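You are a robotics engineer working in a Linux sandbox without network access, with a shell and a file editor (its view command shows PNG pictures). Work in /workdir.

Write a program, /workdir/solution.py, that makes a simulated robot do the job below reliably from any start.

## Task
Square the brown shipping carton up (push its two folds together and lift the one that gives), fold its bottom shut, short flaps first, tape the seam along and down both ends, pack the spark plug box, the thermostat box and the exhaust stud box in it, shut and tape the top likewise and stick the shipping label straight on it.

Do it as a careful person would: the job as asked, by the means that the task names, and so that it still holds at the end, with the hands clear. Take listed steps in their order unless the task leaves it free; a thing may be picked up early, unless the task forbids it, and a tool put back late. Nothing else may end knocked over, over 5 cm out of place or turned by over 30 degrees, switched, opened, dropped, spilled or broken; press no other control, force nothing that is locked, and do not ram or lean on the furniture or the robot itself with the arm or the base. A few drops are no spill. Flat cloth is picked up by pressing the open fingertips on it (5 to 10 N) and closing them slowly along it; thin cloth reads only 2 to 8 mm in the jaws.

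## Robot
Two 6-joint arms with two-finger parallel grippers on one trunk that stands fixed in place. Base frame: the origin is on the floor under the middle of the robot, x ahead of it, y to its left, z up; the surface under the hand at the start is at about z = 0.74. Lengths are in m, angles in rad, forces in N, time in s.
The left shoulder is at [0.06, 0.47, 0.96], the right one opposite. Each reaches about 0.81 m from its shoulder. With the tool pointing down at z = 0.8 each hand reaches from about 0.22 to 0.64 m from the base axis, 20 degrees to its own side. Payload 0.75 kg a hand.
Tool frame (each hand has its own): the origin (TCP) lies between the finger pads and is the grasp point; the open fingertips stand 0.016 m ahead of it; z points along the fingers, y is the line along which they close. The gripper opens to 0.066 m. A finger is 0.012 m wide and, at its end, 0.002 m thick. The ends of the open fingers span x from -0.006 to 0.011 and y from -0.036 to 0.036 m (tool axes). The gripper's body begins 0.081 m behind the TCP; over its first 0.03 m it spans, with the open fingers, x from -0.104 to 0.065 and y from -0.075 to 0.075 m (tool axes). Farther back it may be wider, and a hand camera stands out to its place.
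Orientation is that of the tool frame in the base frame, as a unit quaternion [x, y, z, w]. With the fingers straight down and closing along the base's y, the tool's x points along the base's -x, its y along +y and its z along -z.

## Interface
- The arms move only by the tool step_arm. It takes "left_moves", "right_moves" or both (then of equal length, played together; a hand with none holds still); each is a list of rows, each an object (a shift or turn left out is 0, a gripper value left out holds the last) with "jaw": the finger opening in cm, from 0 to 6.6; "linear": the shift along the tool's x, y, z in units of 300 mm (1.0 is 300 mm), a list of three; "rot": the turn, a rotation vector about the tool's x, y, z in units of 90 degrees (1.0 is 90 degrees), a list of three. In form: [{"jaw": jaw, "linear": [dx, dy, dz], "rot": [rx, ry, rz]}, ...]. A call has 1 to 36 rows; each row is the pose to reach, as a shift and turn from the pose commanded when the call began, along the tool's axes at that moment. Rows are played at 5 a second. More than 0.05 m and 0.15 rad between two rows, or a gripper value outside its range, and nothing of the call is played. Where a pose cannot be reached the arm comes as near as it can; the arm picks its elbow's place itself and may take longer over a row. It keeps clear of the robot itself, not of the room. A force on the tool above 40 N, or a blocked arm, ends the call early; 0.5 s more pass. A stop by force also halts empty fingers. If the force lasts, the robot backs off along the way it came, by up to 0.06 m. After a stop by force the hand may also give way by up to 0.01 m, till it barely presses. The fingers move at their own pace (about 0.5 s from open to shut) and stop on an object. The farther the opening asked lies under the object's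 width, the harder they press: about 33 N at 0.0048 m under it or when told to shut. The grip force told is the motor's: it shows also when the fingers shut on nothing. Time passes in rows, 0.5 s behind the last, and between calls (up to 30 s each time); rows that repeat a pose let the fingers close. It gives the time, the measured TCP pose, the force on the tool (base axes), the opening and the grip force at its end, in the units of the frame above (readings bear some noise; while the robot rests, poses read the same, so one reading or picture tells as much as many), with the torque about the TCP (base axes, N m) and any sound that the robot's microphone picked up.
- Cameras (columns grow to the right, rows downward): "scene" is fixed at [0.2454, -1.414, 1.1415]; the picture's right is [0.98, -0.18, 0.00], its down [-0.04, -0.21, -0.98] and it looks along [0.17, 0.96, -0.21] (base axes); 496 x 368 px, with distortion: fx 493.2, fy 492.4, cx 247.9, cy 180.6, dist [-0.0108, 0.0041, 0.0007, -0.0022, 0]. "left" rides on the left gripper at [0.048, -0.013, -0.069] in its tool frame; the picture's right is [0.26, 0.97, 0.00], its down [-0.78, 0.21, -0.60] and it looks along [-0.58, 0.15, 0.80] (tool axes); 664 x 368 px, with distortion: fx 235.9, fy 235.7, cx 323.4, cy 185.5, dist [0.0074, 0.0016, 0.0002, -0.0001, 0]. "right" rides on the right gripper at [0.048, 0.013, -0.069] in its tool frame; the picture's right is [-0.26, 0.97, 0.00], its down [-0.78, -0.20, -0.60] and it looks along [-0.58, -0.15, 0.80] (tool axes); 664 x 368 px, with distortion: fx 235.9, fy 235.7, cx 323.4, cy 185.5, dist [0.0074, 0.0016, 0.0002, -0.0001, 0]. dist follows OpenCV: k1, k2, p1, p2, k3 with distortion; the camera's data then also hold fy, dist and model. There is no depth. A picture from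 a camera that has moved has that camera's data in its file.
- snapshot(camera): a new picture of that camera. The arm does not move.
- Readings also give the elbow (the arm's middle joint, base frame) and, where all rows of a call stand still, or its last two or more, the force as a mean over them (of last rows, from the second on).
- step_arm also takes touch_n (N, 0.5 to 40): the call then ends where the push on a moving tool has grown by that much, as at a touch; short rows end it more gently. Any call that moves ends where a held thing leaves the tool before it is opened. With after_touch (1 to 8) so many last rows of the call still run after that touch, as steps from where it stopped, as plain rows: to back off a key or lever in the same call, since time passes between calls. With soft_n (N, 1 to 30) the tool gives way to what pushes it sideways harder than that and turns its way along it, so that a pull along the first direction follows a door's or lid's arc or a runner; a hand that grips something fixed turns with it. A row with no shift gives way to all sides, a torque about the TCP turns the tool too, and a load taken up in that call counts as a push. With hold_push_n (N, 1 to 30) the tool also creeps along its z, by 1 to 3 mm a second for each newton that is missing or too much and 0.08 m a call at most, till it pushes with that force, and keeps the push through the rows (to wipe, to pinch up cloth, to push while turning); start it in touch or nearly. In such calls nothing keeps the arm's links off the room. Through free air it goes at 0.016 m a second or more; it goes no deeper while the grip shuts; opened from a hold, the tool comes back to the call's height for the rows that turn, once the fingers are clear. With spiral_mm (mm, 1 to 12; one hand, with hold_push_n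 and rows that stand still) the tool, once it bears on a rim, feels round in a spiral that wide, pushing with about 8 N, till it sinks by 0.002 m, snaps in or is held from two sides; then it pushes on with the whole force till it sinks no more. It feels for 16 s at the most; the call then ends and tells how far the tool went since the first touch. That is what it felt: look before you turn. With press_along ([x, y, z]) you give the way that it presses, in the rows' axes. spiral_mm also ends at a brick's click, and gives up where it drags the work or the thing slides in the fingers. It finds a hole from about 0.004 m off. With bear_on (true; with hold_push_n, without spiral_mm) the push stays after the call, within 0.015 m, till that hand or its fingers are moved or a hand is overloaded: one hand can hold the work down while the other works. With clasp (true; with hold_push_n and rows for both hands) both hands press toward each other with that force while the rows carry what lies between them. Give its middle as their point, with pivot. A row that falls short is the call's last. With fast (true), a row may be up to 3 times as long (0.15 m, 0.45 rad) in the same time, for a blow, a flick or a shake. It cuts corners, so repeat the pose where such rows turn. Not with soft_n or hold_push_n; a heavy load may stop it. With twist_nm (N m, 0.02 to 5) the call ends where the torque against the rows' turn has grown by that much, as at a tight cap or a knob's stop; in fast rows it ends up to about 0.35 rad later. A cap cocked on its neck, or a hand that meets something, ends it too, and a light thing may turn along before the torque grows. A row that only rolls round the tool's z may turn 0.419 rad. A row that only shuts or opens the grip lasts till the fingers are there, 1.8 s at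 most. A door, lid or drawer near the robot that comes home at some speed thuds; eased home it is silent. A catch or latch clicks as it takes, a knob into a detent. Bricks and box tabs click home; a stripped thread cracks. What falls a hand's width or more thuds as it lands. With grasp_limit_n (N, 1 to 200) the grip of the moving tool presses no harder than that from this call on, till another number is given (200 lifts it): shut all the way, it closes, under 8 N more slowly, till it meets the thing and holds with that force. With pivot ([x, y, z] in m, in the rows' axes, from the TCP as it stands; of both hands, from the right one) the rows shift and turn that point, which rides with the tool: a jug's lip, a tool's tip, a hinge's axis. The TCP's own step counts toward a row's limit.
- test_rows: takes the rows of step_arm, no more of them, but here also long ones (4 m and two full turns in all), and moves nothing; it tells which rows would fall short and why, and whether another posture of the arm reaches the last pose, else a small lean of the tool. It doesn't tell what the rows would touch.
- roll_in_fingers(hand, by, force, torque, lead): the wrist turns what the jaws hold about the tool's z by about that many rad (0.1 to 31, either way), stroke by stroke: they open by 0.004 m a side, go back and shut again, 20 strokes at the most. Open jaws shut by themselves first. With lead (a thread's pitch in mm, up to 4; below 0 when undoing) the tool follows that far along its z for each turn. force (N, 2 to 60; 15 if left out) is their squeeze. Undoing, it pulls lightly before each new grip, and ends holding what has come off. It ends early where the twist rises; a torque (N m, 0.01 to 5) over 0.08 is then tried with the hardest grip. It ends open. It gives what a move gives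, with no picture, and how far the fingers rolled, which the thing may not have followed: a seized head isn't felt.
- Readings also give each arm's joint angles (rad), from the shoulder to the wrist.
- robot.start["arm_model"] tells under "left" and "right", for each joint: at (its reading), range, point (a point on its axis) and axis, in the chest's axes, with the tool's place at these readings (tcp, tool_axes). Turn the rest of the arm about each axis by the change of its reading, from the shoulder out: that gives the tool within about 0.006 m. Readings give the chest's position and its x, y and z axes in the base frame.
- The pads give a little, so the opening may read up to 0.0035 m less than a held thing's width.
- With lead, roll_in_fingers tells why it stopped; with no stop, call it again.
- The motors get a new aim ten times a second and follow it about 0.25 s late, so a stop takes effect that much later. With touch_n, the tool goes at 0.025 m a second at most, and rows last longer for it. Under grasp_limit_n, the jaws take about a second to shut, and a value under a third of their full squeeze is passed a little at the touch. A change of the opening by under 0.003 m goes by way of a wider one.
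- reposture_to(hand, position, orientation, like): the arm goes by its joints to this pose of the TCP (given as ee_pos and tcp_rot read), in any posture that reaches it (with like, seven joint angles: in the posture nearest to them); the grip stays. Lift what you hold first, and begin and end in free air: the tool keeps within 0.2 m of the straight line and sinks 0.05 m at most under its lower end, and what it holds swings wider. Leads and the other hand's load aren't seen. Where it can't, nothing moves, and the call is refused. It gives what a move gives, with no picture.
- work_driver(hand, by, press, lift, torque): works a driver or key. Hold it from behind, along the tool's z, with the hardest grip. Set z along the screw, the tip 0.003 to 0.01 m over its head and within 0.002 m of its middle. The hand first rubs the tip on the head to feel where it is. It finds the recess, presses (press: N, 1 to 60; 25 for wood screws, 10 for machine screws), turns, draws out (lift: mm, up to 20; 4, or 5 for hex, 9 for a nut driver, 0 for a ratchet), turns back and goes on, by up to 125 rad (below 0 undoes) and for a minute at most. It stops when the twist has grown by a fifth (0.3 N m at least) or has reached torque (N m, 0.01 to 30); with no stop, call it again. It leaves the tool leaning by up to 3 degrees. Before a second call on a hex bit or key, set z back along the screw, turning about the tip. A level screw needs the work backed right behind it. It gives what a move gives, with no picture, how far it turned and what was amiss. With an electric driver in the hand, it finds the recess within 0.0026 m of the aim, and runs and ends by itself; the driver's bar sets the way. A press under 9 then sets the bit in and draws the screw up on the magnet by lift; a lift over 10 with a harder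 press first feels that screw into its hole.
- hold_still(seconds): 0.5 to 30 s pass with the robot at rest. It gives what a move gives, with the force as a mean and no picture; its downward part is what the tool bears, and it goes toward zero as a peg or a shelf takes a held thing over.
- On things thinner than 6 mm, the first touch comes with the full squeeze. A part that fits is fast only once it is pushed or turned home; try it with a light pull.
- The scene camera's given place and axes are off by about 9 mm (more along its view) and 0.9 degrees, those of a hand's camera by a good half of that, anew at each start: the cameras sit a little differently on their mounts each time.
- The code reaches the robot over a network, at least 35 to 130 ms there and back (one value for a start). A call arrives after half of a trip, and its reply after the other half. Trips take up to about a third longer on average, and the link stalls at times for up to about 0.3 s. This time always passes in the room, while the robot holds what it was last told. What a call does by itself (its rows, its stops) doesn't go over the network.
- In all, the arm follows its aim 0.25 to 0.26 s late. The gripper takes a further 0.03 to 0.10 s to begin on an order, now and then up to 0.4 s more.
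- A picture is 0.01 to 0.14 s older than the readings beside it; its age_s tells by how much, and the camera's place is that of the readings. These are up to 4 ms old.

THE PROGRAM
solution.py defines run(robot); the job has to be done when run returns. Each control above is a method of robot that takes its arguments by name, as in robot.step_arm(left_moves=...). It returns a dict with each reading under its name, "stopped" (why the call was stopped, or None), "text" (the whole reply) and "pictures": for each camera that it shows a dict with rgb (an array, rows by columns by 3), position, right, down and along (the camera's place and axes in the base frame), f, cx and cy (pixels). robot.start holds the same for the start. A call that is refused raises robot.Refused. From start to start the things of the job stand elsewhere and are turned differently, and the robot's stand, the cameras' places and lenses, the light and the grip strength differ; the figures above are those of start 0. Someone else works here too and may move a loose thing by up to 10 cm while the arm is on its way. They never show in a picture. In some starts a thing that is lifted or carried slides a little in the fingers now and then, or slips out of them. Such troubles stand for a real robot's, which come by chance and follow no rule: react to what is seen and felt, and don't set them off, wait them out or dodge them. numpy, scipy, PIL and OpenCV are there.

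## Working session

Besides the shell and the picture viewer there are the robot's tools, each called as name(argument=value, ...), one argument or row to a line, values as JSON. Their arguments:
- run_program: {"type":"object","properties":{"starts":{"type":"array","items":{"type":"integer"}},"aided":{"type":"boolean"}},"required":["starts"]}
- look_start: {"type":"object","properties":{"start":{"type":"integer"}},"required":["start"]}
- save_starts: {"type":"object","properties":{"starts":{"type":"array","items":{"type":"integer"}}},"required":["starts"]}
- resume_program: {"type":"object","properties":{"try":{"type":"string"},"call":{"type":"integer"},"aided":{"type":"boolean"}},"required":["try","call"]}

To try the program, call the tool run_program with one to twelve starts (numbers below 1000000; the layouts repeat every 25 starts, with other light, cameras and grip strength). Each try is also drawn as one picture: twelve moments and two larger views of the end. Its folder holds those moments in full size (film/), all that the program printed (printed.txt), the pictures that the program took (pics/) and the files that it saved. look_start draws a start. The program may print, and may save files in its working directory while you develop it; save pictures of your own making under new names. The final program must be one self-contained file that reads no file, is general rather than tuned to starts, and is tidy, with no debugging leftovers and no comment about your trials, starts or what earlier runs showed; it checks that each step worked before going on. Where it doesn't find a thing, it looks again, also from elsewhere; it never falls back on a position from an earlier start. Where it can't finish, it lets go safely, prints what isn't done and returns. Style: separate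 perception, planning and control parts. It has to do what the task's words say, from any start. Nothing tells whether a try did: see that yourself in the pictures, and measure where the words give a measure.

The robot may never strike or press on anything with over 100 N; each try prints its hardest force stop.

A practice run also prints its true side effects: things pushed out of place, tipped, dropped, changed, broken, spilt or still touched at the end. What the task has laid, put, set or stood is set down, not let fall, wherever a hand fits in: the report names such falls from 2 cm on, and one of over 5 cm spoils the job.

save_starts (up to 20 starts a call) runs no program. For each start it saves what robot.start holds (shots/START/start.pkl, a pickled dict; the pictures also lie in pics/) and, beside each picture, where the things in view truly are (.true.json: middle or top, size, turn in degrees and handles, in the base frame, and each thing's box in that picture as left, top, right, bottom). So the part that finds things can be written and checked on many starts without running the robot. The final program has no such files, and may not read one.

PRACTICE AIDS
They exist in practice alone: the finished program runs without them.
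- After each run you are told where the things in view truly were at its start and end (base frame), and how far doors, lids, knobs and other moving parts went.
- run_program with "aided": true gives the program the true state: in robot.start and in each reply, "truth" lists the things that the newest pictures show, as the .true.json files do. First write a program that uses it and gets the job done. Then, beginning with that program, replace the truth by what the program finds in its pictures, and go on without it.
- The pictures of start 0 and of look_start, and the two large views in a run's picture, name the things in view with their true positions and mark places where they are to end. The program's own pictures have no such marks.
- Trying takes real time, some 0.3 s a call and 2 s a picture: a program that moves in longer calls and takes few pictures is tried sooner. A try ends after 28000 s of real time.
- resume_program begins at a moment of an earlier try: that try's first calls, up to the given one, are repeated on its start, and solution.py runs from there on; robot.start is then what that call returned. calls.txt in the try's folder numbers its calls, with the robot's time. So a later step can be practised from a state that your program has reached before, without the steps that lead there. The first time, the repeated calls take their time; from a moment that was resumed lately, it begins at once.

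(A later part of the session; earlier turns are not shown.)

```bash
cd /workdir; cat src/k_moves.py
```

```text
# =============================================================================
# Planning: manoeuvres
# =============================================================================

SHUT = 0.002
SPRUNG_BACK = 72 * DEG


def between(x, xs, *columns):
    """Each column's value at x."""
    return [np.interp(x, xs, column) for column in columns]


class Manoeuvre:
    """The plan of one step. ways holds each working arm's key poses and jaws its opening; cartons lists the
    shapes that the carton takes meanwhile."""
    cartons = ()

    def __init__(self, ways, jaws):
        self.ways, self.jaws = ways, jaws

    @cached_property
    def postures(self):
        """For each arm, its ease and the wrist's bend."""
        return {arm: arm.chain.best_bend(way) for arm, way in self.ways.items()}

    @cached_property
    def volume(self):
        """The room that hands and carton take."""
        hands = [hand_spheres(self.jaws[arm]).at(pose).rows for arm, way in self.ways.items() for pose in way]
        rows = np.vstack(hands + [panel.spheres.rows for carton in self.cartons for panel in carton.panels()])
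        return Spheres(rows)

    def merit(self, fixtures, at_least=-1.0):
        """1 or more if it is within easy reach and well clear of the fixtures; below 0 it is cramped."""
        ease = min(ease for ease, _ in self.postures.values()) / (10 * DEG)
        return ease if ease <= at_least else min(ease, (self.volume.gaps(fixtures).min() - 0.008) / 0.015)


class Shove:
    """A push on an edge of the flat carton, along an azimuth of its frame. Off the middle it also turns the carton."""
    GYRATION = 0.11

    def __init__(self, azimuth, aside, distance):
        self.azimuth, self.distance = azimuth, distance
        along, across, half = direction(azimuth), direction(azimuth + np.pi / 2), vec(FLAT_HALF, LONG_CREASE + FLAP, 0)
        offset = aside * (abs(across @ half) - 0.047) + 1e-6
        self.point = offset * across - along * half
        self.pivot, self.lever = -self.GYRATION ** 2 / offset * across, offset + self.GYRATION ** 2 / offset
        self.result = self.motion(1)

    def motion(self, share):
        return Pose(self.pivot, rot_z(-share * self.distance / self.lever)) @ Pose(-self.pivot)


class Sliding(Manoeuvre):
    """Two fingertips that brush the table give the flat carton a Shove."""

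    def __init__(self, arm, flat, shove, dip, roll):
        self.arm, self.flat, self.shove, self.R = arm, flat, shove, pointing(shove.azimuth, dip, roll)
        self.goal = flat @ shove.result
        self.ways = {arm: [self.push(0, 0.018) + 0.07 * EZ, self.push(0, 0.018), self.push(1), self.push(1, 0.02) + 0.05 * EZ]}
        self.jaws = {arm: JAW_OPEN}

    def push(self, share, gap=0.005):
        point = self.shove.point - gap * direction(self.shove.azimuth) - 0.001 * EZ
        return self.flat @ self.shove.motion(share) @ tips_at(point, self.R)


class Shifting(Manoeuvre):
    """Both hands press lightly on the flat carton's folds and slide it between them."""
    last = 1

    def __init__(self, arms, flat, goal, dips):
        self.flat, self.goal, self.dips = flat, goal, dict(zip(arms, vec(*dips) * DEG))
        self.ways = {arm: [self.clasp(arm, 0, 0.015) + 0.07 * EZ, self.clasp(arm, 0, 0.012), self.clasp(arm, 0.5),
                           self.clasp(arm, 1), self.clasp(arm, 1, 0.02)] for arm in arms}
        self.jaws = dict.fromkeys(arms, JAW_OPEN)

    def clasp(self, arm, stage, gap=0.0):
        R = pointing(np.pi * (arm.name == "right"), self.dips[arm])
        return self.flat.toward(self.goal, stage) @ tips_at(vec(-arm.chain.side * (FLAT_HALF + 0.005 + gap), 0, -0.001), R)


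def lying_carton(flat, skew):
    """The carton opened to this angle from where it lay flat."""
    return Carton(flat @ Pose((WIDTH / 2 * (np.cos(skew) - 1), 0, BOARD + WIDTH / 2 * np.sin(skew)), rot_x(np.pi / 2)), skew)


class Squaring(Manoeuvre):
    """The left fingers stop the flat carton's low fold. One right finger pushes the raised fold against them and
    lifts it; then the other bears on the top and bends the carton past square, so that it stays open."""
    SPAN = 0.055
    LIFTING_TIP, BEARING_TIP, STOPPING_TIP = vec(0.004, -SPAN / 2, 0.016), vec(0.004, SPAN / 2 + 0.001, 0.016), vec(-0.001, 0, 0.016)

    def __init__(self, arms, flat):
        self.flat = flat
        left, right = arms
        self.ways = {left: [self.stop(0.012, 0.06), self.stop(0.012, 0.004), self.stop(0.002, 0.006, 94 * DEG)],
                     right: [self.push(0.014, 0.07), self.push(0, 0.008), *(self.lift(a * DEG) for a in (20, 45, 75, 94)),
                             *(self.bend(stage) for stage in range(6))]}
        self.ways[left].append(self.ways[left][-1] @ Pose(-0.1 * EZ))
        self.jaws = {left: 0.06, right: self.SPAN}
        self.cartons = [lying_carton(flat, angle * DEG) for angle in (2, 90, 130)]

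    @staticmethod
    def result(flat):
        return lying_carton(flat @ Pose(0.025 * EX), SPRUNG_BACK)

    def stop(self, gap, height, opened=0.0):
        R = pointing(0, np.interp(opened / DEG, (6, 45, 100), (67, 47, 41)) * DEG)
        return self.flat @ Pose(vec(-FLAT_HALF - gap, 0, height) - R @ self.STOPPING_TIP, R)

    def right_hand(self, point, dip, tip):
        R = pointing(np.pi, dip, np.pi / 2)
        return self.flat @ Pose(point - R @ tip, R)

    def push(self, gap, height):
        return self.right_hand(vec(FLAT_HALF + gap, 0, height), 69 * DEG, self.LIFTING_TIP)

    @staticmethod
    def fold(opened):
        return vec(FLAT_HALF - WIDTH + WIDTH * np.cos(opened), 0, BOARD + WIDTH * np.sin(opened))

    def lift(self, opened, squeeze=0.025, lean=0.0):
        x, z, dip = between(opened / DEG, (6, 30, 60, 90), (-squeeze, -0.008, -0.003, 0),
                            (-0.001, -0.003, -0.006, -0.006), (69, 63, 55, 55))
        return self.right_hand(self.fold(opened) + (x, 0, z), dip * DEG + lean, self.LIFTING_TIP)

    def bend(self, stage):
        opened, shift, press, dip = between(stage, range(6), (94, 110, 130, 110, 90, 70), (0, 0, 0.02, 0.02, 0.02, 0.02),
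                                            (0.015, 0.015, 0.008, 0.004, 0.002, 0), (92, 100, 100, 100, 92, 92))
        return self.right_hand(self.fold(opened * DEG) + (shift - self.SPAN, 0, BOARD - press), dip * DEG, self.BEARING_TIP)


class Standing(Manoeuvre):
    """A hand pinches the lying carton's upper flap, at a slant to its edge, and stands the carton on end."""

    def __init__(self, arm, carton, station, slant, camera_up):
        self.arm, self.carton, self.goal = arm, carton, station
        side = arm.chain.side
        R = axes((-side * np.sin(slant), 0, -np.cos(slant)), x=side * (-1 if camera_up else 1) * EX)
        self.pinch = tips_at(vec(0.02 * side, -BOARD / 2, FLAP - 0.03), R)
        astride = tips_at(carton.flap(2)(self.pinch(FINGERTIP)) - 0.005 * EZ, self.hold(0).R)
        self.ways = {arm: [astride @ Pose(-0.06 * EZ) - 0.02 * EZ, astride, *(self.hold(share) for share in np.linspace(0, 1, 6)),
                           self.hold(1) @ Pose(-0.06 * EZ)]}
        self.jaws = {arm: 0.055}
        self.cartons = [self.carton_at(share) for share in (0.3, 0.6, 1)]

    def carton_at(self, share):
        return self.carton.moved(self.carton.pose.toward(self.goal, share)).resting(0.012 * min(1, 2 * share))

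    def hold(self, share):
        return self.carton_at(share).flap(2, 0, -26 * DEG * max(0, 1 - 3 * share)) @ self.pinch


class ShortFolding(Manoeuvre):
    """Each hand pushes the short flap on its side far enough in that it stays; this also squares the carton."""
    OVERBEND = 158 * DEG

    def __init__(self, arms, carton):
        self.carton = carton
        self.ways = {arm: [self.push(arm, 0, 0.035) + 0.04 * EZ, self.push(arm, 0, 0.012), self.push(arm, np.pi / 2),
                           self.push(arm, self.OVERBEND)] for arm in arms}
        self.jaws, self.cartons = dict.fromkeys(arms, SHUT), [carton]

    def push(self, arm, angle, gap=0.0):
        squared = (np.pi / 2 - self.carton.skew) * np.clip(angle / (70 * DEG), 0, 1)
        carton = Carton(self.carton.pose @ Pose(R=rot_z(-squared / 4)), self.carton.skew + squared)
        out, dip = between(angle / DEG, (0, 45, 90, 130, 150), (0.055, 0.055, 0.04, 0.036, 0.034), (45, 57, 70, 85, 85))
        k = end_wall(arm)
        R = pointing(heading(carton.wall(k).R[:, 1]), dip * DEG, -arm.chain.side * np.pi / 2)
        return tips_at(carton.flap(k, 0, angle)((0, -BOARD - 0.002 - gap, out)), R)


def end_wall(arm):
    return 3 if arm.name == "left" else 1


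def long_wall(arm):
    return 2 if arm.name == "left" else 0


class LongFolding(Manoeuvre):
    """The left hand folds the far long flap down and the right hand the near one."""

    def __init__(self, arms, carton):
        self.carton = carton
        self.start = min(-1 * DEG, carton.flaps[0, ::2].min())
        self.ways = {arm: [self.push(arm, self.start, 0.016) + 0.06 * EZ, self.push(arm, self.start, 0.016), self.push(arm, 0),
                           self.push(arm, 100 * DEG)] for arm in arms}
        self.jaws, self.cartons = dict(zip(arms, (SHUT, JAW_OPEN))), [carton]

    def push(self, arm, angle, gap=0.0):
        """Where the flap leans outward, the fingertips keep below its edge and the fingers' sides push."""
        yaw, turn = self.carton.pose.yaw, np.interp(angle / DEG, (0, 70), (22, 10)) * DEG
        R = pointing(yaw - turn, 40 * DEG, -np.pi / 2) if arm.name == "left" else pointing(yaw + np.pi / 2, 60 * DEG)
        edge = self.carton.flap(long_wall(arm), 0, angle) @ Pose(FLAP * EZ, rot_x(min(0, angle)))
        return tips_at(edge((0, -BOARD - 0.005 - gap, -0.02 + 0.004 * min(0, angle))), R)


class Splaying(Manoeuvre):
    """Both hands bend the long flaps outward, to make room for the hand that packs."""
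    OVERBEND, REST = -100 * DEG, -52 * DEG

    def __init__(self, arms, carton):
        self.carton = carton
        self.ways = {arm: [self.push(arm, 0, 0.025) + 0.05 * EZ, self.push(arm, 0, 0.025), self.push(arm, self.OVERBEND)]
                     for arm in arms}
        self.jaws, self.cartons = dict.fromkeys(arms, SHUT), [carton.folded(0, self.OVERBEND)]

    def push(self, arm, angle, gap=0.0):
        R = pointing(self.carton.pose.yaw + np.pi * (arm.name == "right"), 55 * DEG)
        return tips_at(self.carton.flap(long_wall(arm), 0, angle)((0, 0.002 + gap, 0.06)), R)


class Clasping(Manoeuvre):
    """Both hands press their open fingertips on the carton's ends and take it through some poses."""

    def __init__(self, arms, carton, poses, tilts, rolls, height):
        self.carton, self.poses, self.tilts, self.height = carton, poses, vec(*tilts) * DEG, height
        self.rolls, self.last = dict(zip(arms, vec(*rolls) * DEG)), len(poses) - 1
        self.ways = {arm: [self.clasp(arm, 0, 0.05) + 0.04 * EZ, *(self.clasp(arm, stage) for stage in range(len(poses))),
                           self.clasp(arm, self.last, 0.03)] for arm in arms}
        self.jaws, self.cartons = dict.fromkeys(arms, 0.06), [carton.moved(pose) for pose in poses]

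    def clasp(self, arm, stage, gap=0.0):
        k = min(int(stage), self.last - 1)
        wall = self.carton.moved(self.poses[k].toward(self.poses[k + 1], stage - k)).wall(end_wall(arm))
        tilt = np.interp(stage, range(len(self.tilts)), self.tilts)
        R = wall.R @ axes(EY, x=-EZ) @ rot_z(self.rolls[arm]) @ rot_y(tilt)
        return tips_at(wall((0, -BOARD - gap - 0.004 * abs(np.sin(tilt)), self.height)), R)


def carrying(arms, carton, station):
    goal = Pose((*station.p[:2], carton.pose.p[2] + 0.003), station.R)
    return Clasping(arms, carton, [carton.pose, goal], (35, 35), (-10, 20), -0.005)


def turning_over(arms, carton, station):
    aloft = on_table(min(station.p[0], 0.38), -0.06, -np.pi / 2, 0.2)
    poses = [carton.pose, *(aloft @ Pose(R=rot_x(-angle * DEG)) for angle in (0, 60, 120, 180)),
             *(station @ Pose(height * EZ, rot_x(np.pi)) for height in (0.09, 0.052))]
    return Clasping(arms, carton, poses, (30, 25, 8, -8, -25, -35, -35), (-20, 20), -0.015)


class Taping(Manoeuvre):
    """The right hand rolls the gun up the carton's right end, along the seam and down the left end, and leans it
    back onto its blade. The left hand holds the flaps down ahead of the roller, then steadies the carton's edge.
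    The roller's stations give its place along the carton and above its top, in mm, and the gun's lean in degrees."""
    GRIP = tips_at(vec(-0.172, 0.035, -0.023), pointing(0, 57 * DEG))
    READY, START = (160, -45, 16), (133, -60, 16)
    UP, ON_THE_WALL = [(103, -52, 13), (103, -3, 13)], 124
    ONTO_THE_TOP = [(109, 14, 15), (102, 21, 15), (88, 16, 15), (83, -5, 15), (10, -6, 15)]
    ALONG = [(-40, -6, 28), (-90, -6, 50)]
    OVER_THE_EDGE = [(-115, -6, 57), (-131, 2, 60), (-120, -6, 63), (-106, -12, 65)]
    TAIL = 58
    CUT = [(-106, -46, 58), (-106, -50, 50), (-106, -53, 42)]
    AWAY = [(-160, -50, 42), (-160, 40, 28)]

    def __init__(self, arms, carton, grip=GRIP):
        self.top, self.grip = carton.top, grip
        left, right = arms
        stations = [self.READY, self.START, *self.ONTO_THE_TOP[::2], *self.ALONG, (-106, -45, 66), *self.AWAY]
        self.ways = {left: [self.hold_flaps(0.075), self.hold_flaps(0)], right: [self.roller(*s) for s in stations]}
        self.jaws, self.cartons = {left: JAW_OPEN, right: 0.022}, [carton]
        self.steadying = Manoeuvre({left: [self.steady(0.02), self.steady(0)]}, {left: SHUT})

    def roller(self, x, z, lean):
        return self.top @ Pose(vec(x, 0, z) / 1000, axes(-EY, x=-EZ) @ rot_z(lean * DEG)) @ self.grip

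    def hold_flaps(self, height):
        R = pointing(0, 42 * DEG)
        return self.top @ Pose(vec(-0.06, 0, height) - R @ vec(0.011, 0, 0.016), R)

    def steady(self, height):
        return self.top @ tips_at(vec(-0.07, 0.062, height), pointing(-45 * DEG, 30 * DEG, np.pi))


class Peeling(Manoeuvre):
    """A hand pinches the label's free end from above and below and draws it off the feeder."""

    def __init__(self, arm, label, askew, roll):
        self.arm, self.askew, self.roll = arm, askew, roll
        R = pointing(askew, 14 * DEG, roll)
        self.hold = tips_at(-0.035 * EX, R)
        way = [self.hold - 0.045 * direction(askew, 10 * DEG)] + [self.hold + vec(x, 0, z) for x, z in (
            (0, 0), (-0.01, 0.003), (-0.04, 0.01), (-0.085, 0.02), (-0.105, 0.05))]
        self.ways, self.jaws = {arm: [label @ pose for pose in way]}, {arm: 0.03}


class Labelling(Manoeuvre):
    """One hand lays the label on a top flap, free end first; the other presses that end on and wipes it down."""

    def __init__(self, peeling, wiper, carton, flap, turn, dip, roll):
        self.peeling, self.wiper, self.wiping = peeling, wiper, pointing(np.pi, dip, roll)
        self.choice = flap, turn, dip, roll
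        self.spot = carton.top @ Pose(0.039 * flap * EY, rot_z(turn))
        self.ways = {peeling.arm: [self.lay(-0.022, 0.085), self.lay(-0.035, 0.008), self.lay(-0.13, 0.04)],
                     wiper: [self.wipe(0.11, 0.08), self.wipe(0.035, 0), self.wipe(-0.044, 0)]}
        self.jaws = {peeling.arm: 0.0, wiper: 0.045}

    def lay(self, x, height):
        return self.spot @ tips_at(vec(x, 0, height), pointing(self.peeling.askew, 21 * DEG, self.peeling.roll))

    def wipe(self, x, height):
        return self.spot @ tips_at(vec(x, 0, height + 0.003), self.wiping)
```

```bash
cd /workdir; cat src/e_things.py; cat src/l_layout.py
```

```text
# =============================================================================
# Perception: things by their silhouettes
# =============================================================================

GOODS = {"spark plug box": ("yellow", vec(0.048, 0.092, 0.04)), "thermostat box": ("green", vec(0.056, 0.07, 0.04)),
         "exhaust stud box": ("blue", vec(0.045, 0.075, 0.03))}
# The feeder's frame lies under its middle, with x pointing away from the label's free end.
FEEDER = Block(Pose((0.004, 0, 0.036)), (0.11, 0.12, 0.072))
LABEL = Block(Pose((-0.033, 0, 0.075)), (0.1, 0.064, 0.0002))
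# The tape gun's frame lies in its roller, with x from the handle to the roller and z along the roll's axle.
GUN_HEIGHT = 0.029
GUN_RED = [Block(Pose((-0.2265, 0.0345, 0)), (0.133, 0.021, 0.032)).edges, cylinder(-0.1045, 0.0625, 0.038, 0.025),
           Block(Pose((-0.172, 0.0345, -0.02)), (0.024, 0.021, 0.014)).corners, cylinder(-0.1045, 0.0625, 0.016, 0.029)[::3]]
GUN_TAPE = [cylinder(-0.1045, 0.0625, 0.0525, -0.024, 0.024),
            Block(Pose((-0.03, 0.026, 0), rot_z(-55 * DEG)), (0.075, 0.001, 0.048)).edges]
GUN = Spheres([(0, 0, z, 0.015) for z in (-0.015, 0.015)], [(-0.03, 0.012, z, 0.022) for z in (-0.01, 0.01)],
              np.insert(cylinder(-0.1045, 0.0625, 0.026, 0)[::4], 3, 0.034, axis=1),
              [(x, 0.035, 0, 0.021) for x in np.arange(-0.28, -0.15, 0.028)])


class Silhouette:
    """A thing's patch in one picture. A model, a list of convex sets of points, fits where it covers the patch's
    rim and shows nowhere on bare ground."""

    def __init__(self, view, mask, ground):
        self.view, self.camera = view, view.pose
        ground = ground | grown(ground, 9) & grown(mask, 9)
        self.astray = cv2.distanceTransform((ground & ~mask).astype(np.uint8), cv2.DIST_L2, 5).astype(float)
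        rim = np.vstack(cv2.findContours(mask.astype(np.uint8), cv2.RETR_EXTERNAL, cv2.CHAIN_APPROX_NONE)[0])[:, 0]
        self.rim = rim[::max(2, len(rim) // 250)].astype(float)
        self.free = np.mean(view.shows(self.rim) & (sample(grown(view.robot_mask, 5), self.rim) == 0))

    def middle(self, height):
        return self.view.on_plane(self.rim, (TABLE + height) * EZ).mean(0)

    def misfit(self, parts):
        pixels = self.view.project(np.vstack(parts), self.camera)
        uncovered = np.inf
        for part in np.split(pixels, np.cumsum([len(part) for part in parts[:-1]], dtype=int)):
            hull = part[cv2.convexHull(part.astype(np.float32), returnPoints=False)[:, 0]]
            normals = np.diff(hull, axis=0, append=hull[:1]) @ [[0, -1], [1, 0]]
            normals /= np.hypot(*normals.T)[:, None] + 1e-9
            uncovered = np.minimum(uncovered, (self.rim @ normals.T - (hull * normals).sum(1)).max(1))
        inside = np.clip(pixels, 0, self.view.size - 1)
        astray = map_coordinates(self.astray, inside.T[::-1], order=1) - np.abs(pixels - inside).sum(1)
        return np.maximum(np.concatenate([uncovered + 0.5, astray]), 0)


def fit_model(misfit, starts, spread, scales=(12, 4, 1.5)):
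    """The parameters that fit best from any of the starts, and the share of points that are left far off."""
    fits = [(robust_fit(misfit, start, start, spread, scales[0]), start) for start in np.array(starts, float)]
    x, start = min(fits, key=lambda fit: np.log1p(misfit(fit[0]) ** 2 / 4).sum())
    for scale in scales[1:]:
        x = robust_fit(misfit, x, start, spread, scale)
    return x, np.mean(misfit(x) > 3.5)


def all_misfits(silhouettes, parts):
    return np.concatenate([silhouette.misfit(parts) for silhouette in silhouettes])


def convex(mask):
    hull = cv2.convexHull(cv2.findNonZero(mask.astype(np.uint8)))
    return cv2.fillConvexPoly(np.zeros(mask.shape, np.uint8), hull, 1) > 0


def patch(view, mask, table, height, span, least):
    """The largest piece of a mask over the table, with the pieces within span of it; None if that is small."""
    count, labels, stats, middles = cv2.connectedComponentsWithStats(mask.astype(np.uint8))
    if count < 2:
        return None
    places = view.on_plane(middles[1:], (TABLE + height) * EZ)
    depth = view.pose.local(places)[:, 2]
    area = stats[1:, cv2.CC_STAT_AREA] * (depth / view.focal[0]) ** 2
    area *= (depth > 0) & (depth < 0.7) & (table.distance(places - height * EZ) < 0.02)
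    near = (np.linalg.norm(places - places[area.argmax()], axis=1) < span) & (area > 0.03 * area.max())
    return np.isin(labels, 1 + np.flatnonzero(near)) if area[near].sum() > least else None


def pieces_at(mask, expected, least):
    """The pieces of a mask that overlap most with where a thing is expected; None if by fewer pixels than least."""
    labels = cv2.connectedComponents(mask.astype(np.uint8))[1]
    overlap = np.bincount(labels[expected], minlength=2)[1:]
    return np.isin(labels, 1 + np.flatnonzero(overlap > 0.15 * overlap.max())) if overlap.max() > least else None


def convex_silhouettes(views, mask_of, table, height, span, least):
    """The best few silhouettes of a convex thing that agree on where it is, and that place."""
    masks = [(view, patch(view, mask_of(view), table, height, span, least)) for view in views]
    found = [Silhouette(view, convex(mask), view.table_mask) for view, mask in masks if mask is not None]
    found = [silhouette for silhouette in found if silhouette.free > 0.45]
    if not found:
        return [], None
    places = np.array([silhouette.middle(height) for silhouette in found])
    worth = np.array([s.free ** 4 / np.linalg.norm(s.camera.p - place) for s, place in zip(found, places)])
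    agree = np.linalg.norm(places[:, None] - places, axis=2) < 0.05
    anchor = (agree @ worth + worth).argmax()
    return [found[i] for i in np.argsort(-worth) if agree[anchor, i]][:4], places[anchor, :2]


def find_table(views):
    """The table's top as a flat Block; its edges are where the brightness drops."""
    top = TopView(0, cell=0.005, y=(-1.05, 0.8))
    light = top.votes(views, lambda view: view.light)
    x, y = top.points[:, 0, 0], top.points[0, :, 1]

    def edge(places, profile, allowed):
        return places[allowed][np.convolve(profile, [1, 1, 1, 0, -1, -1, -1], "same")[allowed].argmax()]
    front = edge(x, np.median(light[:, np.abs(y + 0.2) < 0.5], 1), x < 0.4)
    along = np.median(light[(x > front) & (x < 0.75)], 0)
    right, left = edge(y, along, (y > -1) & (y < -0.6)), edge(y, -along, (y > 0.15) & (y < 0.75))
    return Block(on_table(front + 0.33, (left + right) / 2, 0), (0.66, left - right, 0))


def find_goods(name, views, table, floor=0.0):
    """One of the small boxes as a Block, on whichever face it lies, or None."""
    colour, size = GOODS[name]
    silhouettes, middle = convex_silhouettes(views, lambda view: view.mask(colour), table, floor + 0.025, size[1], 0.0006)
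    if not silhouettes:
        return None
    for lying in (size, size[[2, 1, 0]], size[[2, 0, 1]]):
        def block(place):
            return Block(on_table(*place, floor + lying[2] / 2), lying)
        place, off = fit_model(lambda place: all_misfits(silhouettes, [block(place).edges]),
                               [(*middle, yaw) for yaw in np.arange(4) * 45 * DEG], vec(0.03, 0.03, 1), (5, 1.5))
        if off < 0.08:
            return block(place)
    return None


def find_feeder(views, table):
    """The label feeder's pose, or None."""
    silhouettes, middle = convex_silhouettes(views, lambda view: (view.dark_patches[0] > 0) & ~view.robot_mask,
                                             table, 0.045, 0.12, 0.004)
    if not silhouettes:
        return None
    place, off = fit_model(lambda place: all_misfits(silhouettes, [on_table(*place)(FEEDER.edges)]),
                           [(*middle, yaw) for yaw in vec(-30, 0, 30) * DEG], vec(0.03, 0.03, 0.5), (5, 1.5))
    return on_table(*place) if off < 0.15 else None


def find_leaflet(views, table):
    """The sloping leaflet at the back of the table as a Block, found by its white lower margin; or None."""
    top = TopView(0.005, cell=0.006, x=(table.pose.p[0], table.pose.p[0] + 0.22), y=(-0.75, 0.1))
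    place, fit = top.best(top.votes(views, lambda view: view.white_mask),
                          lambda x, y: framed(x - 0.015, y, 0.015, 0.21, 0.03) * (x < 0.03), 0.25, np.arange(-30, 31, 3) * DEG)
    slope = Block(Pose(R=rot_y(30 * DEG)) @ Pose((0.03, 0, 0.15)), (0.07, 0.44, 0.32))
    return slope.at(on_table(*place)) if fit > 0.15 else None


def gun_silhouettes(view, red):
    """The Silhouettes of the tape gun's red parts, and of those together with its tape."""
    labels = cv2.connectedComponents(closed(red | view.mask("tape"), 7).astype(np.uint8))[1]
    return [Silhouette(view, mask, view.pale_mask) for mask in (red, np.isin(labels, labels[red]))]


def gun_misfit(pairs, pose):
    red, tape = [pose(part) for part in GUN_RED], [pose(part) for part in GUN_TAPE]
    return np.concatenate([np.append(reds.misfit(red), whole.misfit(red + tape)) for reds, whole in pairs])


def find_gun(views, table):
    """The pose of the tape gun where it lies on the table, or None."""
    reds = [(view, patch(view, opened(view.mask("red"), 3), table, 0.045, 0.3, 0.001)) for view in views]
    pairs = [gun_silhouettes(view, red) for view, red in reds if red is not None]
    if not pairs:
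        return None

    def pose(place):
        return on_table(*place, GUN_HEIGHT) @ Pose((0.17, -0.045, 0))
    middle = pairs[0][0].middle(0.045)
    place, off = fit_model(lambda place: gun_misfit(pairs, pose(place)), [(*middle[:2], yaw) for yaw in np.arange(-2, 4)],
                           vec(0.05, 0.05, 1))
    return pose(place) if off < 0.15 else None


def track_gun(view, expected):
    """The pose of the tape gun in the other hand, or None. It may have slid and turned between the pads."""
    silhouettes = []
    for colour, part in (("red", GUN_RED[0]), ("tape", GUN_TAPE[0])):
        mask = pieces_at(opened(closed(view.mask(colour), 3), 3), grown(view.covered(expected(part)), 15), 400)
        if mask is None:
            return None
        silhouettes.append(Silhouette(view, mask, view.pale_mask))
    pads = Pose((-0.18, 0.035, 0))

    def pose(e):
        return expected @ pads @ Pose(e[:3], rot(e[3:])) @ pads.inverse()
    e, off = fit_model(lambda e: gun_misfit([silhouettes], pose(e)), [np.zeros(6)], vec(0.01, 0.0005, 0.004, 0.002, 0.08, 0.002))
    return pose(e) if off < 0.3 else None


def carton_silhouettes(views, guess, gun):
    silhouettes = []
    for view in views:
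        mask = view.mask("card") | view.mask("tape")
        for part in GUN_TAPE if gun else ():
            mask &= ~grown(view.covered(gun(part)), 9)
        expected = view.covered(np.vstack([panel.edges for panel in guess.panels()]))
        mask = pieces_at(opened(closed(mask, 5), 5), expected, 1500)
        if mask is not None:
            silhouettes.append(Silhouette(view, binary_fill_holes(mask), view.pale_mask))
    return silhouettes


def fit_carton(silhouettes, guess, looseness):
    """The carton with its place, skew and free flaps fitted, and the share of points that are left far off."""
    free = (guess.flaps < 75 * DEG) & [[True], [not guess.upright]]

    def carton(e):
        flaps = guess.flaps.copy()
        flaps[free] += e[4:]
        fitted = Carton(Pose(guess.pose.p + (*e[:2], 0), rot_z(e[2]) @ guess.pose.R), guess.skew + e[3], flaps)
        return fitted if guess.upright else fitted.resting()
    spread = vec(*vec(0.01, 0.01, 0.05) * looseness, 0.05 if (guess.flaps < 75 * DEG).all() else 0.01, *[0.05] * free.sum())
    e, off = fit_model(lambda e: all_misfits(silhouettes, [panel.edges for panel in carton(e).panels()]),
                       [0 * spread], spread, (25 * looseness, 10, 4, 1.5))
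    return carton(e), off


def track_carton(views, guesses, gun):
    """The carton as fitted from the best of some guesses, or None if it is like none of them."""
    silhouettes, fits = carton_silhouettes(views, guesses[0], gun), [(None, 0.25)]
    for looseness, guess in product((1, 5), guesses) if silhouettes else ():
        fits.append(fit_carton(silhouettes, guess, looseness))
        if fits[-1][1] < 0.1:
            break
    return min(fits, key=lambda fit: fit[1])[0]


def flap_angle(views, carton, k):
    """The folding angle of an upper flap, by where its free edges show best."""
    angles, others = np.arange(0, 131, 2) * DEG, carton.panels()
    del others[4 + k]
    half = (WIDTH if k % 2 else LENGTH) / 2 - SLOT
    points, tangents = edge_points([[(-half, -BOARD, FLAP), (half, -BOARD, FLAP)]], 0.005)
    scores = np.zeros(len(angles))
    for view, (i, angle) in product(views, enumerate(angles)):
        flap = carton.flap(k, 0, angle)
        pixels, normals = view.normals(flap(points), tangents @ flap.R.T)
        seen = view.shows(pixels) & (sample(view.robot_mask, pixels) == 0)
        seen &= ~np.any([panel.hides(view.pose.p, flap(points)) for panel in others], 0)
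        step = np.abs(sample(view.log, pixels + 2 * normals) - sample(view.log, pixels - 2 * normals)).max(1)
        scores[i] += np.minimum(step, 0.3) @ seen
    return angles[scores.argmax()]


def tape_shows(views, carton, points):
    """For points on the shut carton: 1 where tape is seen, -1 where bare card is, 0 where neither."""
    body, votes = Block(carton.pose, (LENGTH, WIDTH, 2 * LONG_CREASE)), 0
    for view in views:
        shown = sample(1.0 * view.mask("tape") - view.mask("card"), view.project(points))
        votes = votes + shown * ~body.hides(view.pose.p, points)
    return np.sign(np.round(votes))


def measure_tape(views, carton):
    """The share of the seam that is taped on both sides, and how far down the tape runs at each end."""
    seam = [(x, y, 0) for x in np.arange(-0.1, 0.101, 0.005) for y in (-0.008, 0.008)]
    shown = tape_shows(views, carton, carton.top(seam))
    depths, tails = np.arange(0.006, 0.075, 0.002), []
    for x in (LENGTH / 2 + BOARD, -LENGTH / 2 - BOARD):
        run = np.cumsum(tape_shows(views, carton, carton.top([(x, 0, -depth) for depth in depths])))
        tails.append(depths[run.argmax()] if run.max() > 0 else 0.0)
    return (shown > 0).sum() / max(10, np.abs(shown).sum()), tails


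def find_label(views, expected):
    """The pose of the label where it lies flat near the expected pose, or None."""
    silhouettes = []
    for view in views:
        ground = view.mask("card") | view.mask("tape") | (view.dark_patches[0] > 0) & ~view.robot_mask
        near = view.covered(Block(expected, LABEL.size + (0.03, 0.024, 0)).edges)
        mask = opened(closed(view.white_mask & (view.light > 0.8), 5), 5) & near
        if mask.sum() > 0.2 * near.sum() > 100:
            silhouettes.append(Silhouette(view, convex(mask), ground))
    if not silhouettes:
        return None

    def pose(e):
        return expected @ Pose((*e[:2], 0), rot_z(e[2]))
    e, off = fit_model(lambda e: all_misfits(silhouettes, [Block(pose(e), LABEL.size).edges]), [np.zeros(3)],
                       vec(0.01, 0.01, 0.1), (4, 1.5))
    return pose(e) if off < 0.35 else None


# =============================================================================
# Planning: where on the table to work
# =============================================================================

def appraise(make, fixtures, at_least):
    """The least merit of the manoeuvres that a function yields, and those; it gives up below at_least."""
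    merit, manoeuvres = 1.0, []
    try:
        for manoeuvre in make():
            manoeuvres.append(manoeuvre)
            merit = min(merit, manoeuvre.merit(fixtures, at_least))
            if merit <= at_least:
                break
    except Failure:
        merit = -np.inf
    return merit, manoeuvres


def choose(options, fixtures, what):
    """Of options, each a cost and a function that yields manoeuvres, the manoeuvres with the best merit less cost."""
    best, chosen = -2.5, None
    for cost, make in sorted(options, key=lambda option: option[0]):
        if 1 - cost > best:
            merit, manoeuvres = appraise(make, fixtures, best + cost)
            if merit - cost > best:
                best, chosen = merit - cost, manoeuvres
    if not chosen:
        raise Failure(f"there is no room or reach for {what}")
    return chosen


def upright_carton(station, on_flaps):
    return Carton(station, flaps=[[0] * 4, [0 if on_flaps else np.pi / 2] * 4]).resting()


def stations(table, ideal, xs, ys, yaws):
    """Places for the carton on the table, each with a cost for being off the ideal and for a corner that overhangs."""
    for place in product(xs, ys, vec(*yaws) * DEG):
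        overhang = table.distance(Block(on_table(*place), (LENGTH + 0.02, WIDTH + 0.02, 0)).corners).max()
        if overhang < 0.04:
            yield np.linalg.norm((place - ideal) * (4, 4, 1.2)) + 12 * overhang, on_table(*place)


def plan_taping_station(arms, table, fixtures):
    def work(station):
        for on_flaps in (False, True):
            carton = upright_carton(station, on_flaps).folded(np.pi / 2, np.pi / 2)
            taping = Taping(arms, carton)
            yield from (taping, taping.steadying, carrying(arms, carton, station))
    places = stations(table, vec(0.36, -0.17, -59 * DEG), np.arange(0.34, 0.45, 0.02), np.arange(-0.2, -0.13, 0.015), (-55, -59, -63, -68))
    manoeuvres = choose([(cost, partial(work, station)) for cost, station in places], fixtures, "taping")
    return station_of(manoeuvres[0].cartons[0]), manoeuvres


def plan_folding_station(arms, table, fixtures, taping_station):
    def work(station):
        low, tall = upright_carton(station, False), upright_carton(station, True)
        yield LongFolding(arms, low.folded(np.pi / 2, Splaying.REST))
        yield Splaying(arms, low)
        yield ShortFolding(arms, low)
        yield ShortFolding(arms, Carton(tall.pose, SPRUNG_BACK))
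        yield LongFolding(arms, tall.folded(np.pi / 2, 0))
        yield carrying(arms, low.folded(np.pi / 2, 0), taping_station)
        yield turning_over(arms, upright_carton(taping_station, True).folded(np.pi / 2, np.pi / 2), station)
    places = stations(table, vec(0.36, 0, -75 * DEG), np.arange(0.3, 0.45, 0.015), np.arange(-0.1, 0.05, 0.02), (-91, -83, -75, -67, -59))
    manoeuvres = choose([(cost, partial(work, station)) for cost, station in places], fixtures, "folding")
    return station_of(manoeuvres[0].carton), manoeuvres


def station_of(carton):
    return on_table(*carton.pose.p[:2], carton.pose.yaw)


def plan_standing(arms, fixtures, carton, station):
    def work(arm, slant, camera_up):
        yield Standing(arm, carton, station, slant * DEG, camera_up)
    grips = ((30, False), (20, False), (10, False), (42, True), (30, True), (20, True))
    options = [(0.005 * abs(slant - 30), partial(work, arm, slant, up)) for arm in arms for slant, up in grips]
    return choose(options, fixtures, "standing the carton up")[0]


def erecting(arms, fixtures, flat, station):
    """The manoeuvres that take the carton from where it lies flat to its station."""
    yield Squaring(arms, flat)
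    yield plan_standing(arms, fixtures, Squaring.result(flat), station)


def plan_squaring_station(arms, table, fixtures, station):
    places = stations(table, vec(0.37, -0.18, -90 * DEG), np.arange(0.35, 0.47, 0.02), (-0.22, -0.2, -0.18, -0.16), (-96, -90, -84, -76))
    manoeuvres = choose([(cost, partial(erecting, arms, fixtures, flat, station)) for cost, flat in places], fixtures, "squaring")
    return manoeuvres[0].flat, manoeuvres


def plan_sliding(arms, world, flat, goal):
    """A Shifting that takes the flat carton to the goal; where the hands cannot do that, a Sliding toward it."""
    def off(pose):
        return np.linalg.norm([*(pose.p - goal.p), 0.2 * wrap(pose.yaw - goal.yaw)])

    def spare(pose):
        sheet = Block(pose, (2 * FLAT_HALF, 2 * (LONG_CREASE + FLAP), 0.002)).spheres
        return min(0.012, sheet.gaps(world.fixtures[len(ROBOT_STAND):]).min()) - world.table.distance(pose.p - 0.06 * EX)

    def ways():
        yield from (Shifting(arms, flat, goal, dips) for dips in product((70, 58), (90, 75, 105, 60)))
        shoves = [Shove(edge * np.pi / 2, aside, distance) for edge in range(4) for aside in (-1, -0.4, 0, 0.4, 1)
                  for distance in (0.025, 0.045, 0.07, 0.1)]
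        for shove in sorted(shoves, key=lambda shove: off(flat @ shove.result)):
            if spare(flat @ shove.result) > spare(flat) - 0.002:
                yield from (Sliding(arm, flat, shove, dip * DEG, roll)
                            for dip in (75, 95, 60, 112, 130) for roll in (0, np.pi) for arm in arms)
    for way in ways():
        if way.merit(world.fixtures, 0.1) > 0.1:
            return way
    raise Failure("the flat carton cannot be brought within reach")


def slidings(arms, world, flat, goal):
    """The room that it takes to bring the flat carton to the goal, as manoeuvres."""
    for _ in range(4):
        way = plan_sliding(arms, world, flat, goal)
        swept = Manoeuvre(way.ways, way.jaws)
        swept.cartons = [lying_carton(flat.toward(way.goal, share), 2 * DEG) for share in (0.5, 1)]
        yield swept
        flat = way.goal
        if flat is goal:
            break


def plan_labelling(arms, world, label):
    """A Peeling and the Labelling that follows from it."""
    carton = world.carton

    def work(peeling, *choice):
        yield peeling
        yield Labelling(peeling, arms[peeling.arm is arms[0]], carton, *choice)
    peelings = [Peeling(arm, label, askew * DEG, roll * np.pi / 2)
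                for arm in arms for askew in (0, 12, -12, 25, -25, 38, -38) for roll in (1, -1)]
    peelings = [peeling for peeling in peelings if peeling.volume.gaps(carton.panels()).min() > 0.015]
    options = [(1.5 * abs(peeling.askew) + 0.01 * abs(dip - 60) + 0.05 * roll, partial(work, peeling, flap, turn, dip * DEG, roll))
               for peeling in peelings for flap in (1, -1) for turn in (0, np.pi) for dip in (60, 45, 80) for roll in (0, np.pi)]
    return choose(options, ROBOT_STAND, "labelling")


def parking_places(box, table, reserved, others):
    """Places for a box, clear of the reserved Spheres and of other things; those far from the work come first."""
    places = []
    for x, y, yaw in product(np.arange(0.22, 0.62, 0.015), np.arange(-0.1, 0.52, 0.015), np.arange(0, 180, 30) * DEG):
        if table.distance(vec(x, y, TABLE)) > 0 or reserved.distance(vec(x, y, TABLE + 0.02)) < 0.03:
            continue
        place = standing((x, y, yaw), box.size)
        if table.distance(Block(on_table(x, y, yaw), (box.size + 0.02) * (1, 1, 0)).corners).max() < 1e-6:
            spare = reserved.gaps([place])[0]
            apart = min(min(other.distance(place.edges).min(), place.distance(other.edges).min()) for other in others)
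            if spare > 0.015 and apart > 0.014:
                places.append((2 * min(spare, 0.04) + min(apart, 0.035) + 0.25 * y - 0.1 * x, place))
    return [place for _, place in sorted(places, key=lambda entry: -entry[0])]


def plan_parking(arms, name, world, reserved, carton):
    """A grasp and a place for a box that is in the way or cannot be packed from where it is, or None.
    Where the left hand cannot bring it straight to a good place, it is first brought within easy reach."""
    box, left = world.goods[name], arms[:1]
    obstacles = world.obstacles(box)
    others = [other for other in world.fixtures + list(world.goods.values()) if isinstance(other, Block) and other is not box]

    def packable(goal):
        return plan_packing(left, goal, name, carton, others + [TABLE_TOP] + carton.panels())

    def handy(goal):
        return any(grasps(left, goal, obstacles, plain=True))
    panels = Spheres(*(panel.spheres.rows for panel in world.carton.panels()))
    for arm, keep_clear, suits in [(arms[0], reserved, packable)] + [(arm, panels, handy) for arm in arms if not handy(box)]:
        holds = list(islice(grasps([arm], box, obstacles), 4))
        for place in parking_places(box, world.table, keep_clear, others)[:600:2] if holds else ():
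            for grasp, half_turn in product(holds, (0, np.pi)):
                goal = Block(place.pose @ Pose(R=rot_z(half_turn)), box.size)
                pose = goal.pose @ grasp.hold
                if room(arm, [pose + HOVER * EZ, pose], obstacles) > 0.007:
                    if suits(goal):
                        return grasp, goal
                    break
    return None


def plan_clearing(arms, world, manoeuvres, station):
    """The next box to move, as its name, grasp and new place, or None when all are well placed."""
    carton = upright_carton(station, False).folded(0, Splaying.REST)
    rows = np.vstack([manoeuvre.volume.rows for manoeuvre in manoeuvres])
    reserved, misplaced = Spheres(rows[rows[:, 2] - rows[:, 3] < TABLE + 0.075]), []
    spare = {name: reserved.gaps([box])[0] for name, box in world.goods.items()}
    for name, box in world.goods.items():
        plan = spare[name] > 0.006 and plan_packing(arms[:1], box, name, carton, world.obstacles(box, carton))
        if plan:
            reserved = Spheres(reserved.rows, hand_spheres(JAW_OPEN).at(plan[0].pose).rows)
        else:
            misplaced.append(name)
    for name in sorted(misplaced, key=lambda name: np.linalg.norm(world.goods[name].pose.p - arms[0].chain.shoulder)):
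        plan = plan_parking(arms, name, world, reserved, carton)
        if plan:
            return name, *plan
    if misplaced:
        raise Failure(f"there is no way to put the {misplaced[0]} aside")
    return None
```

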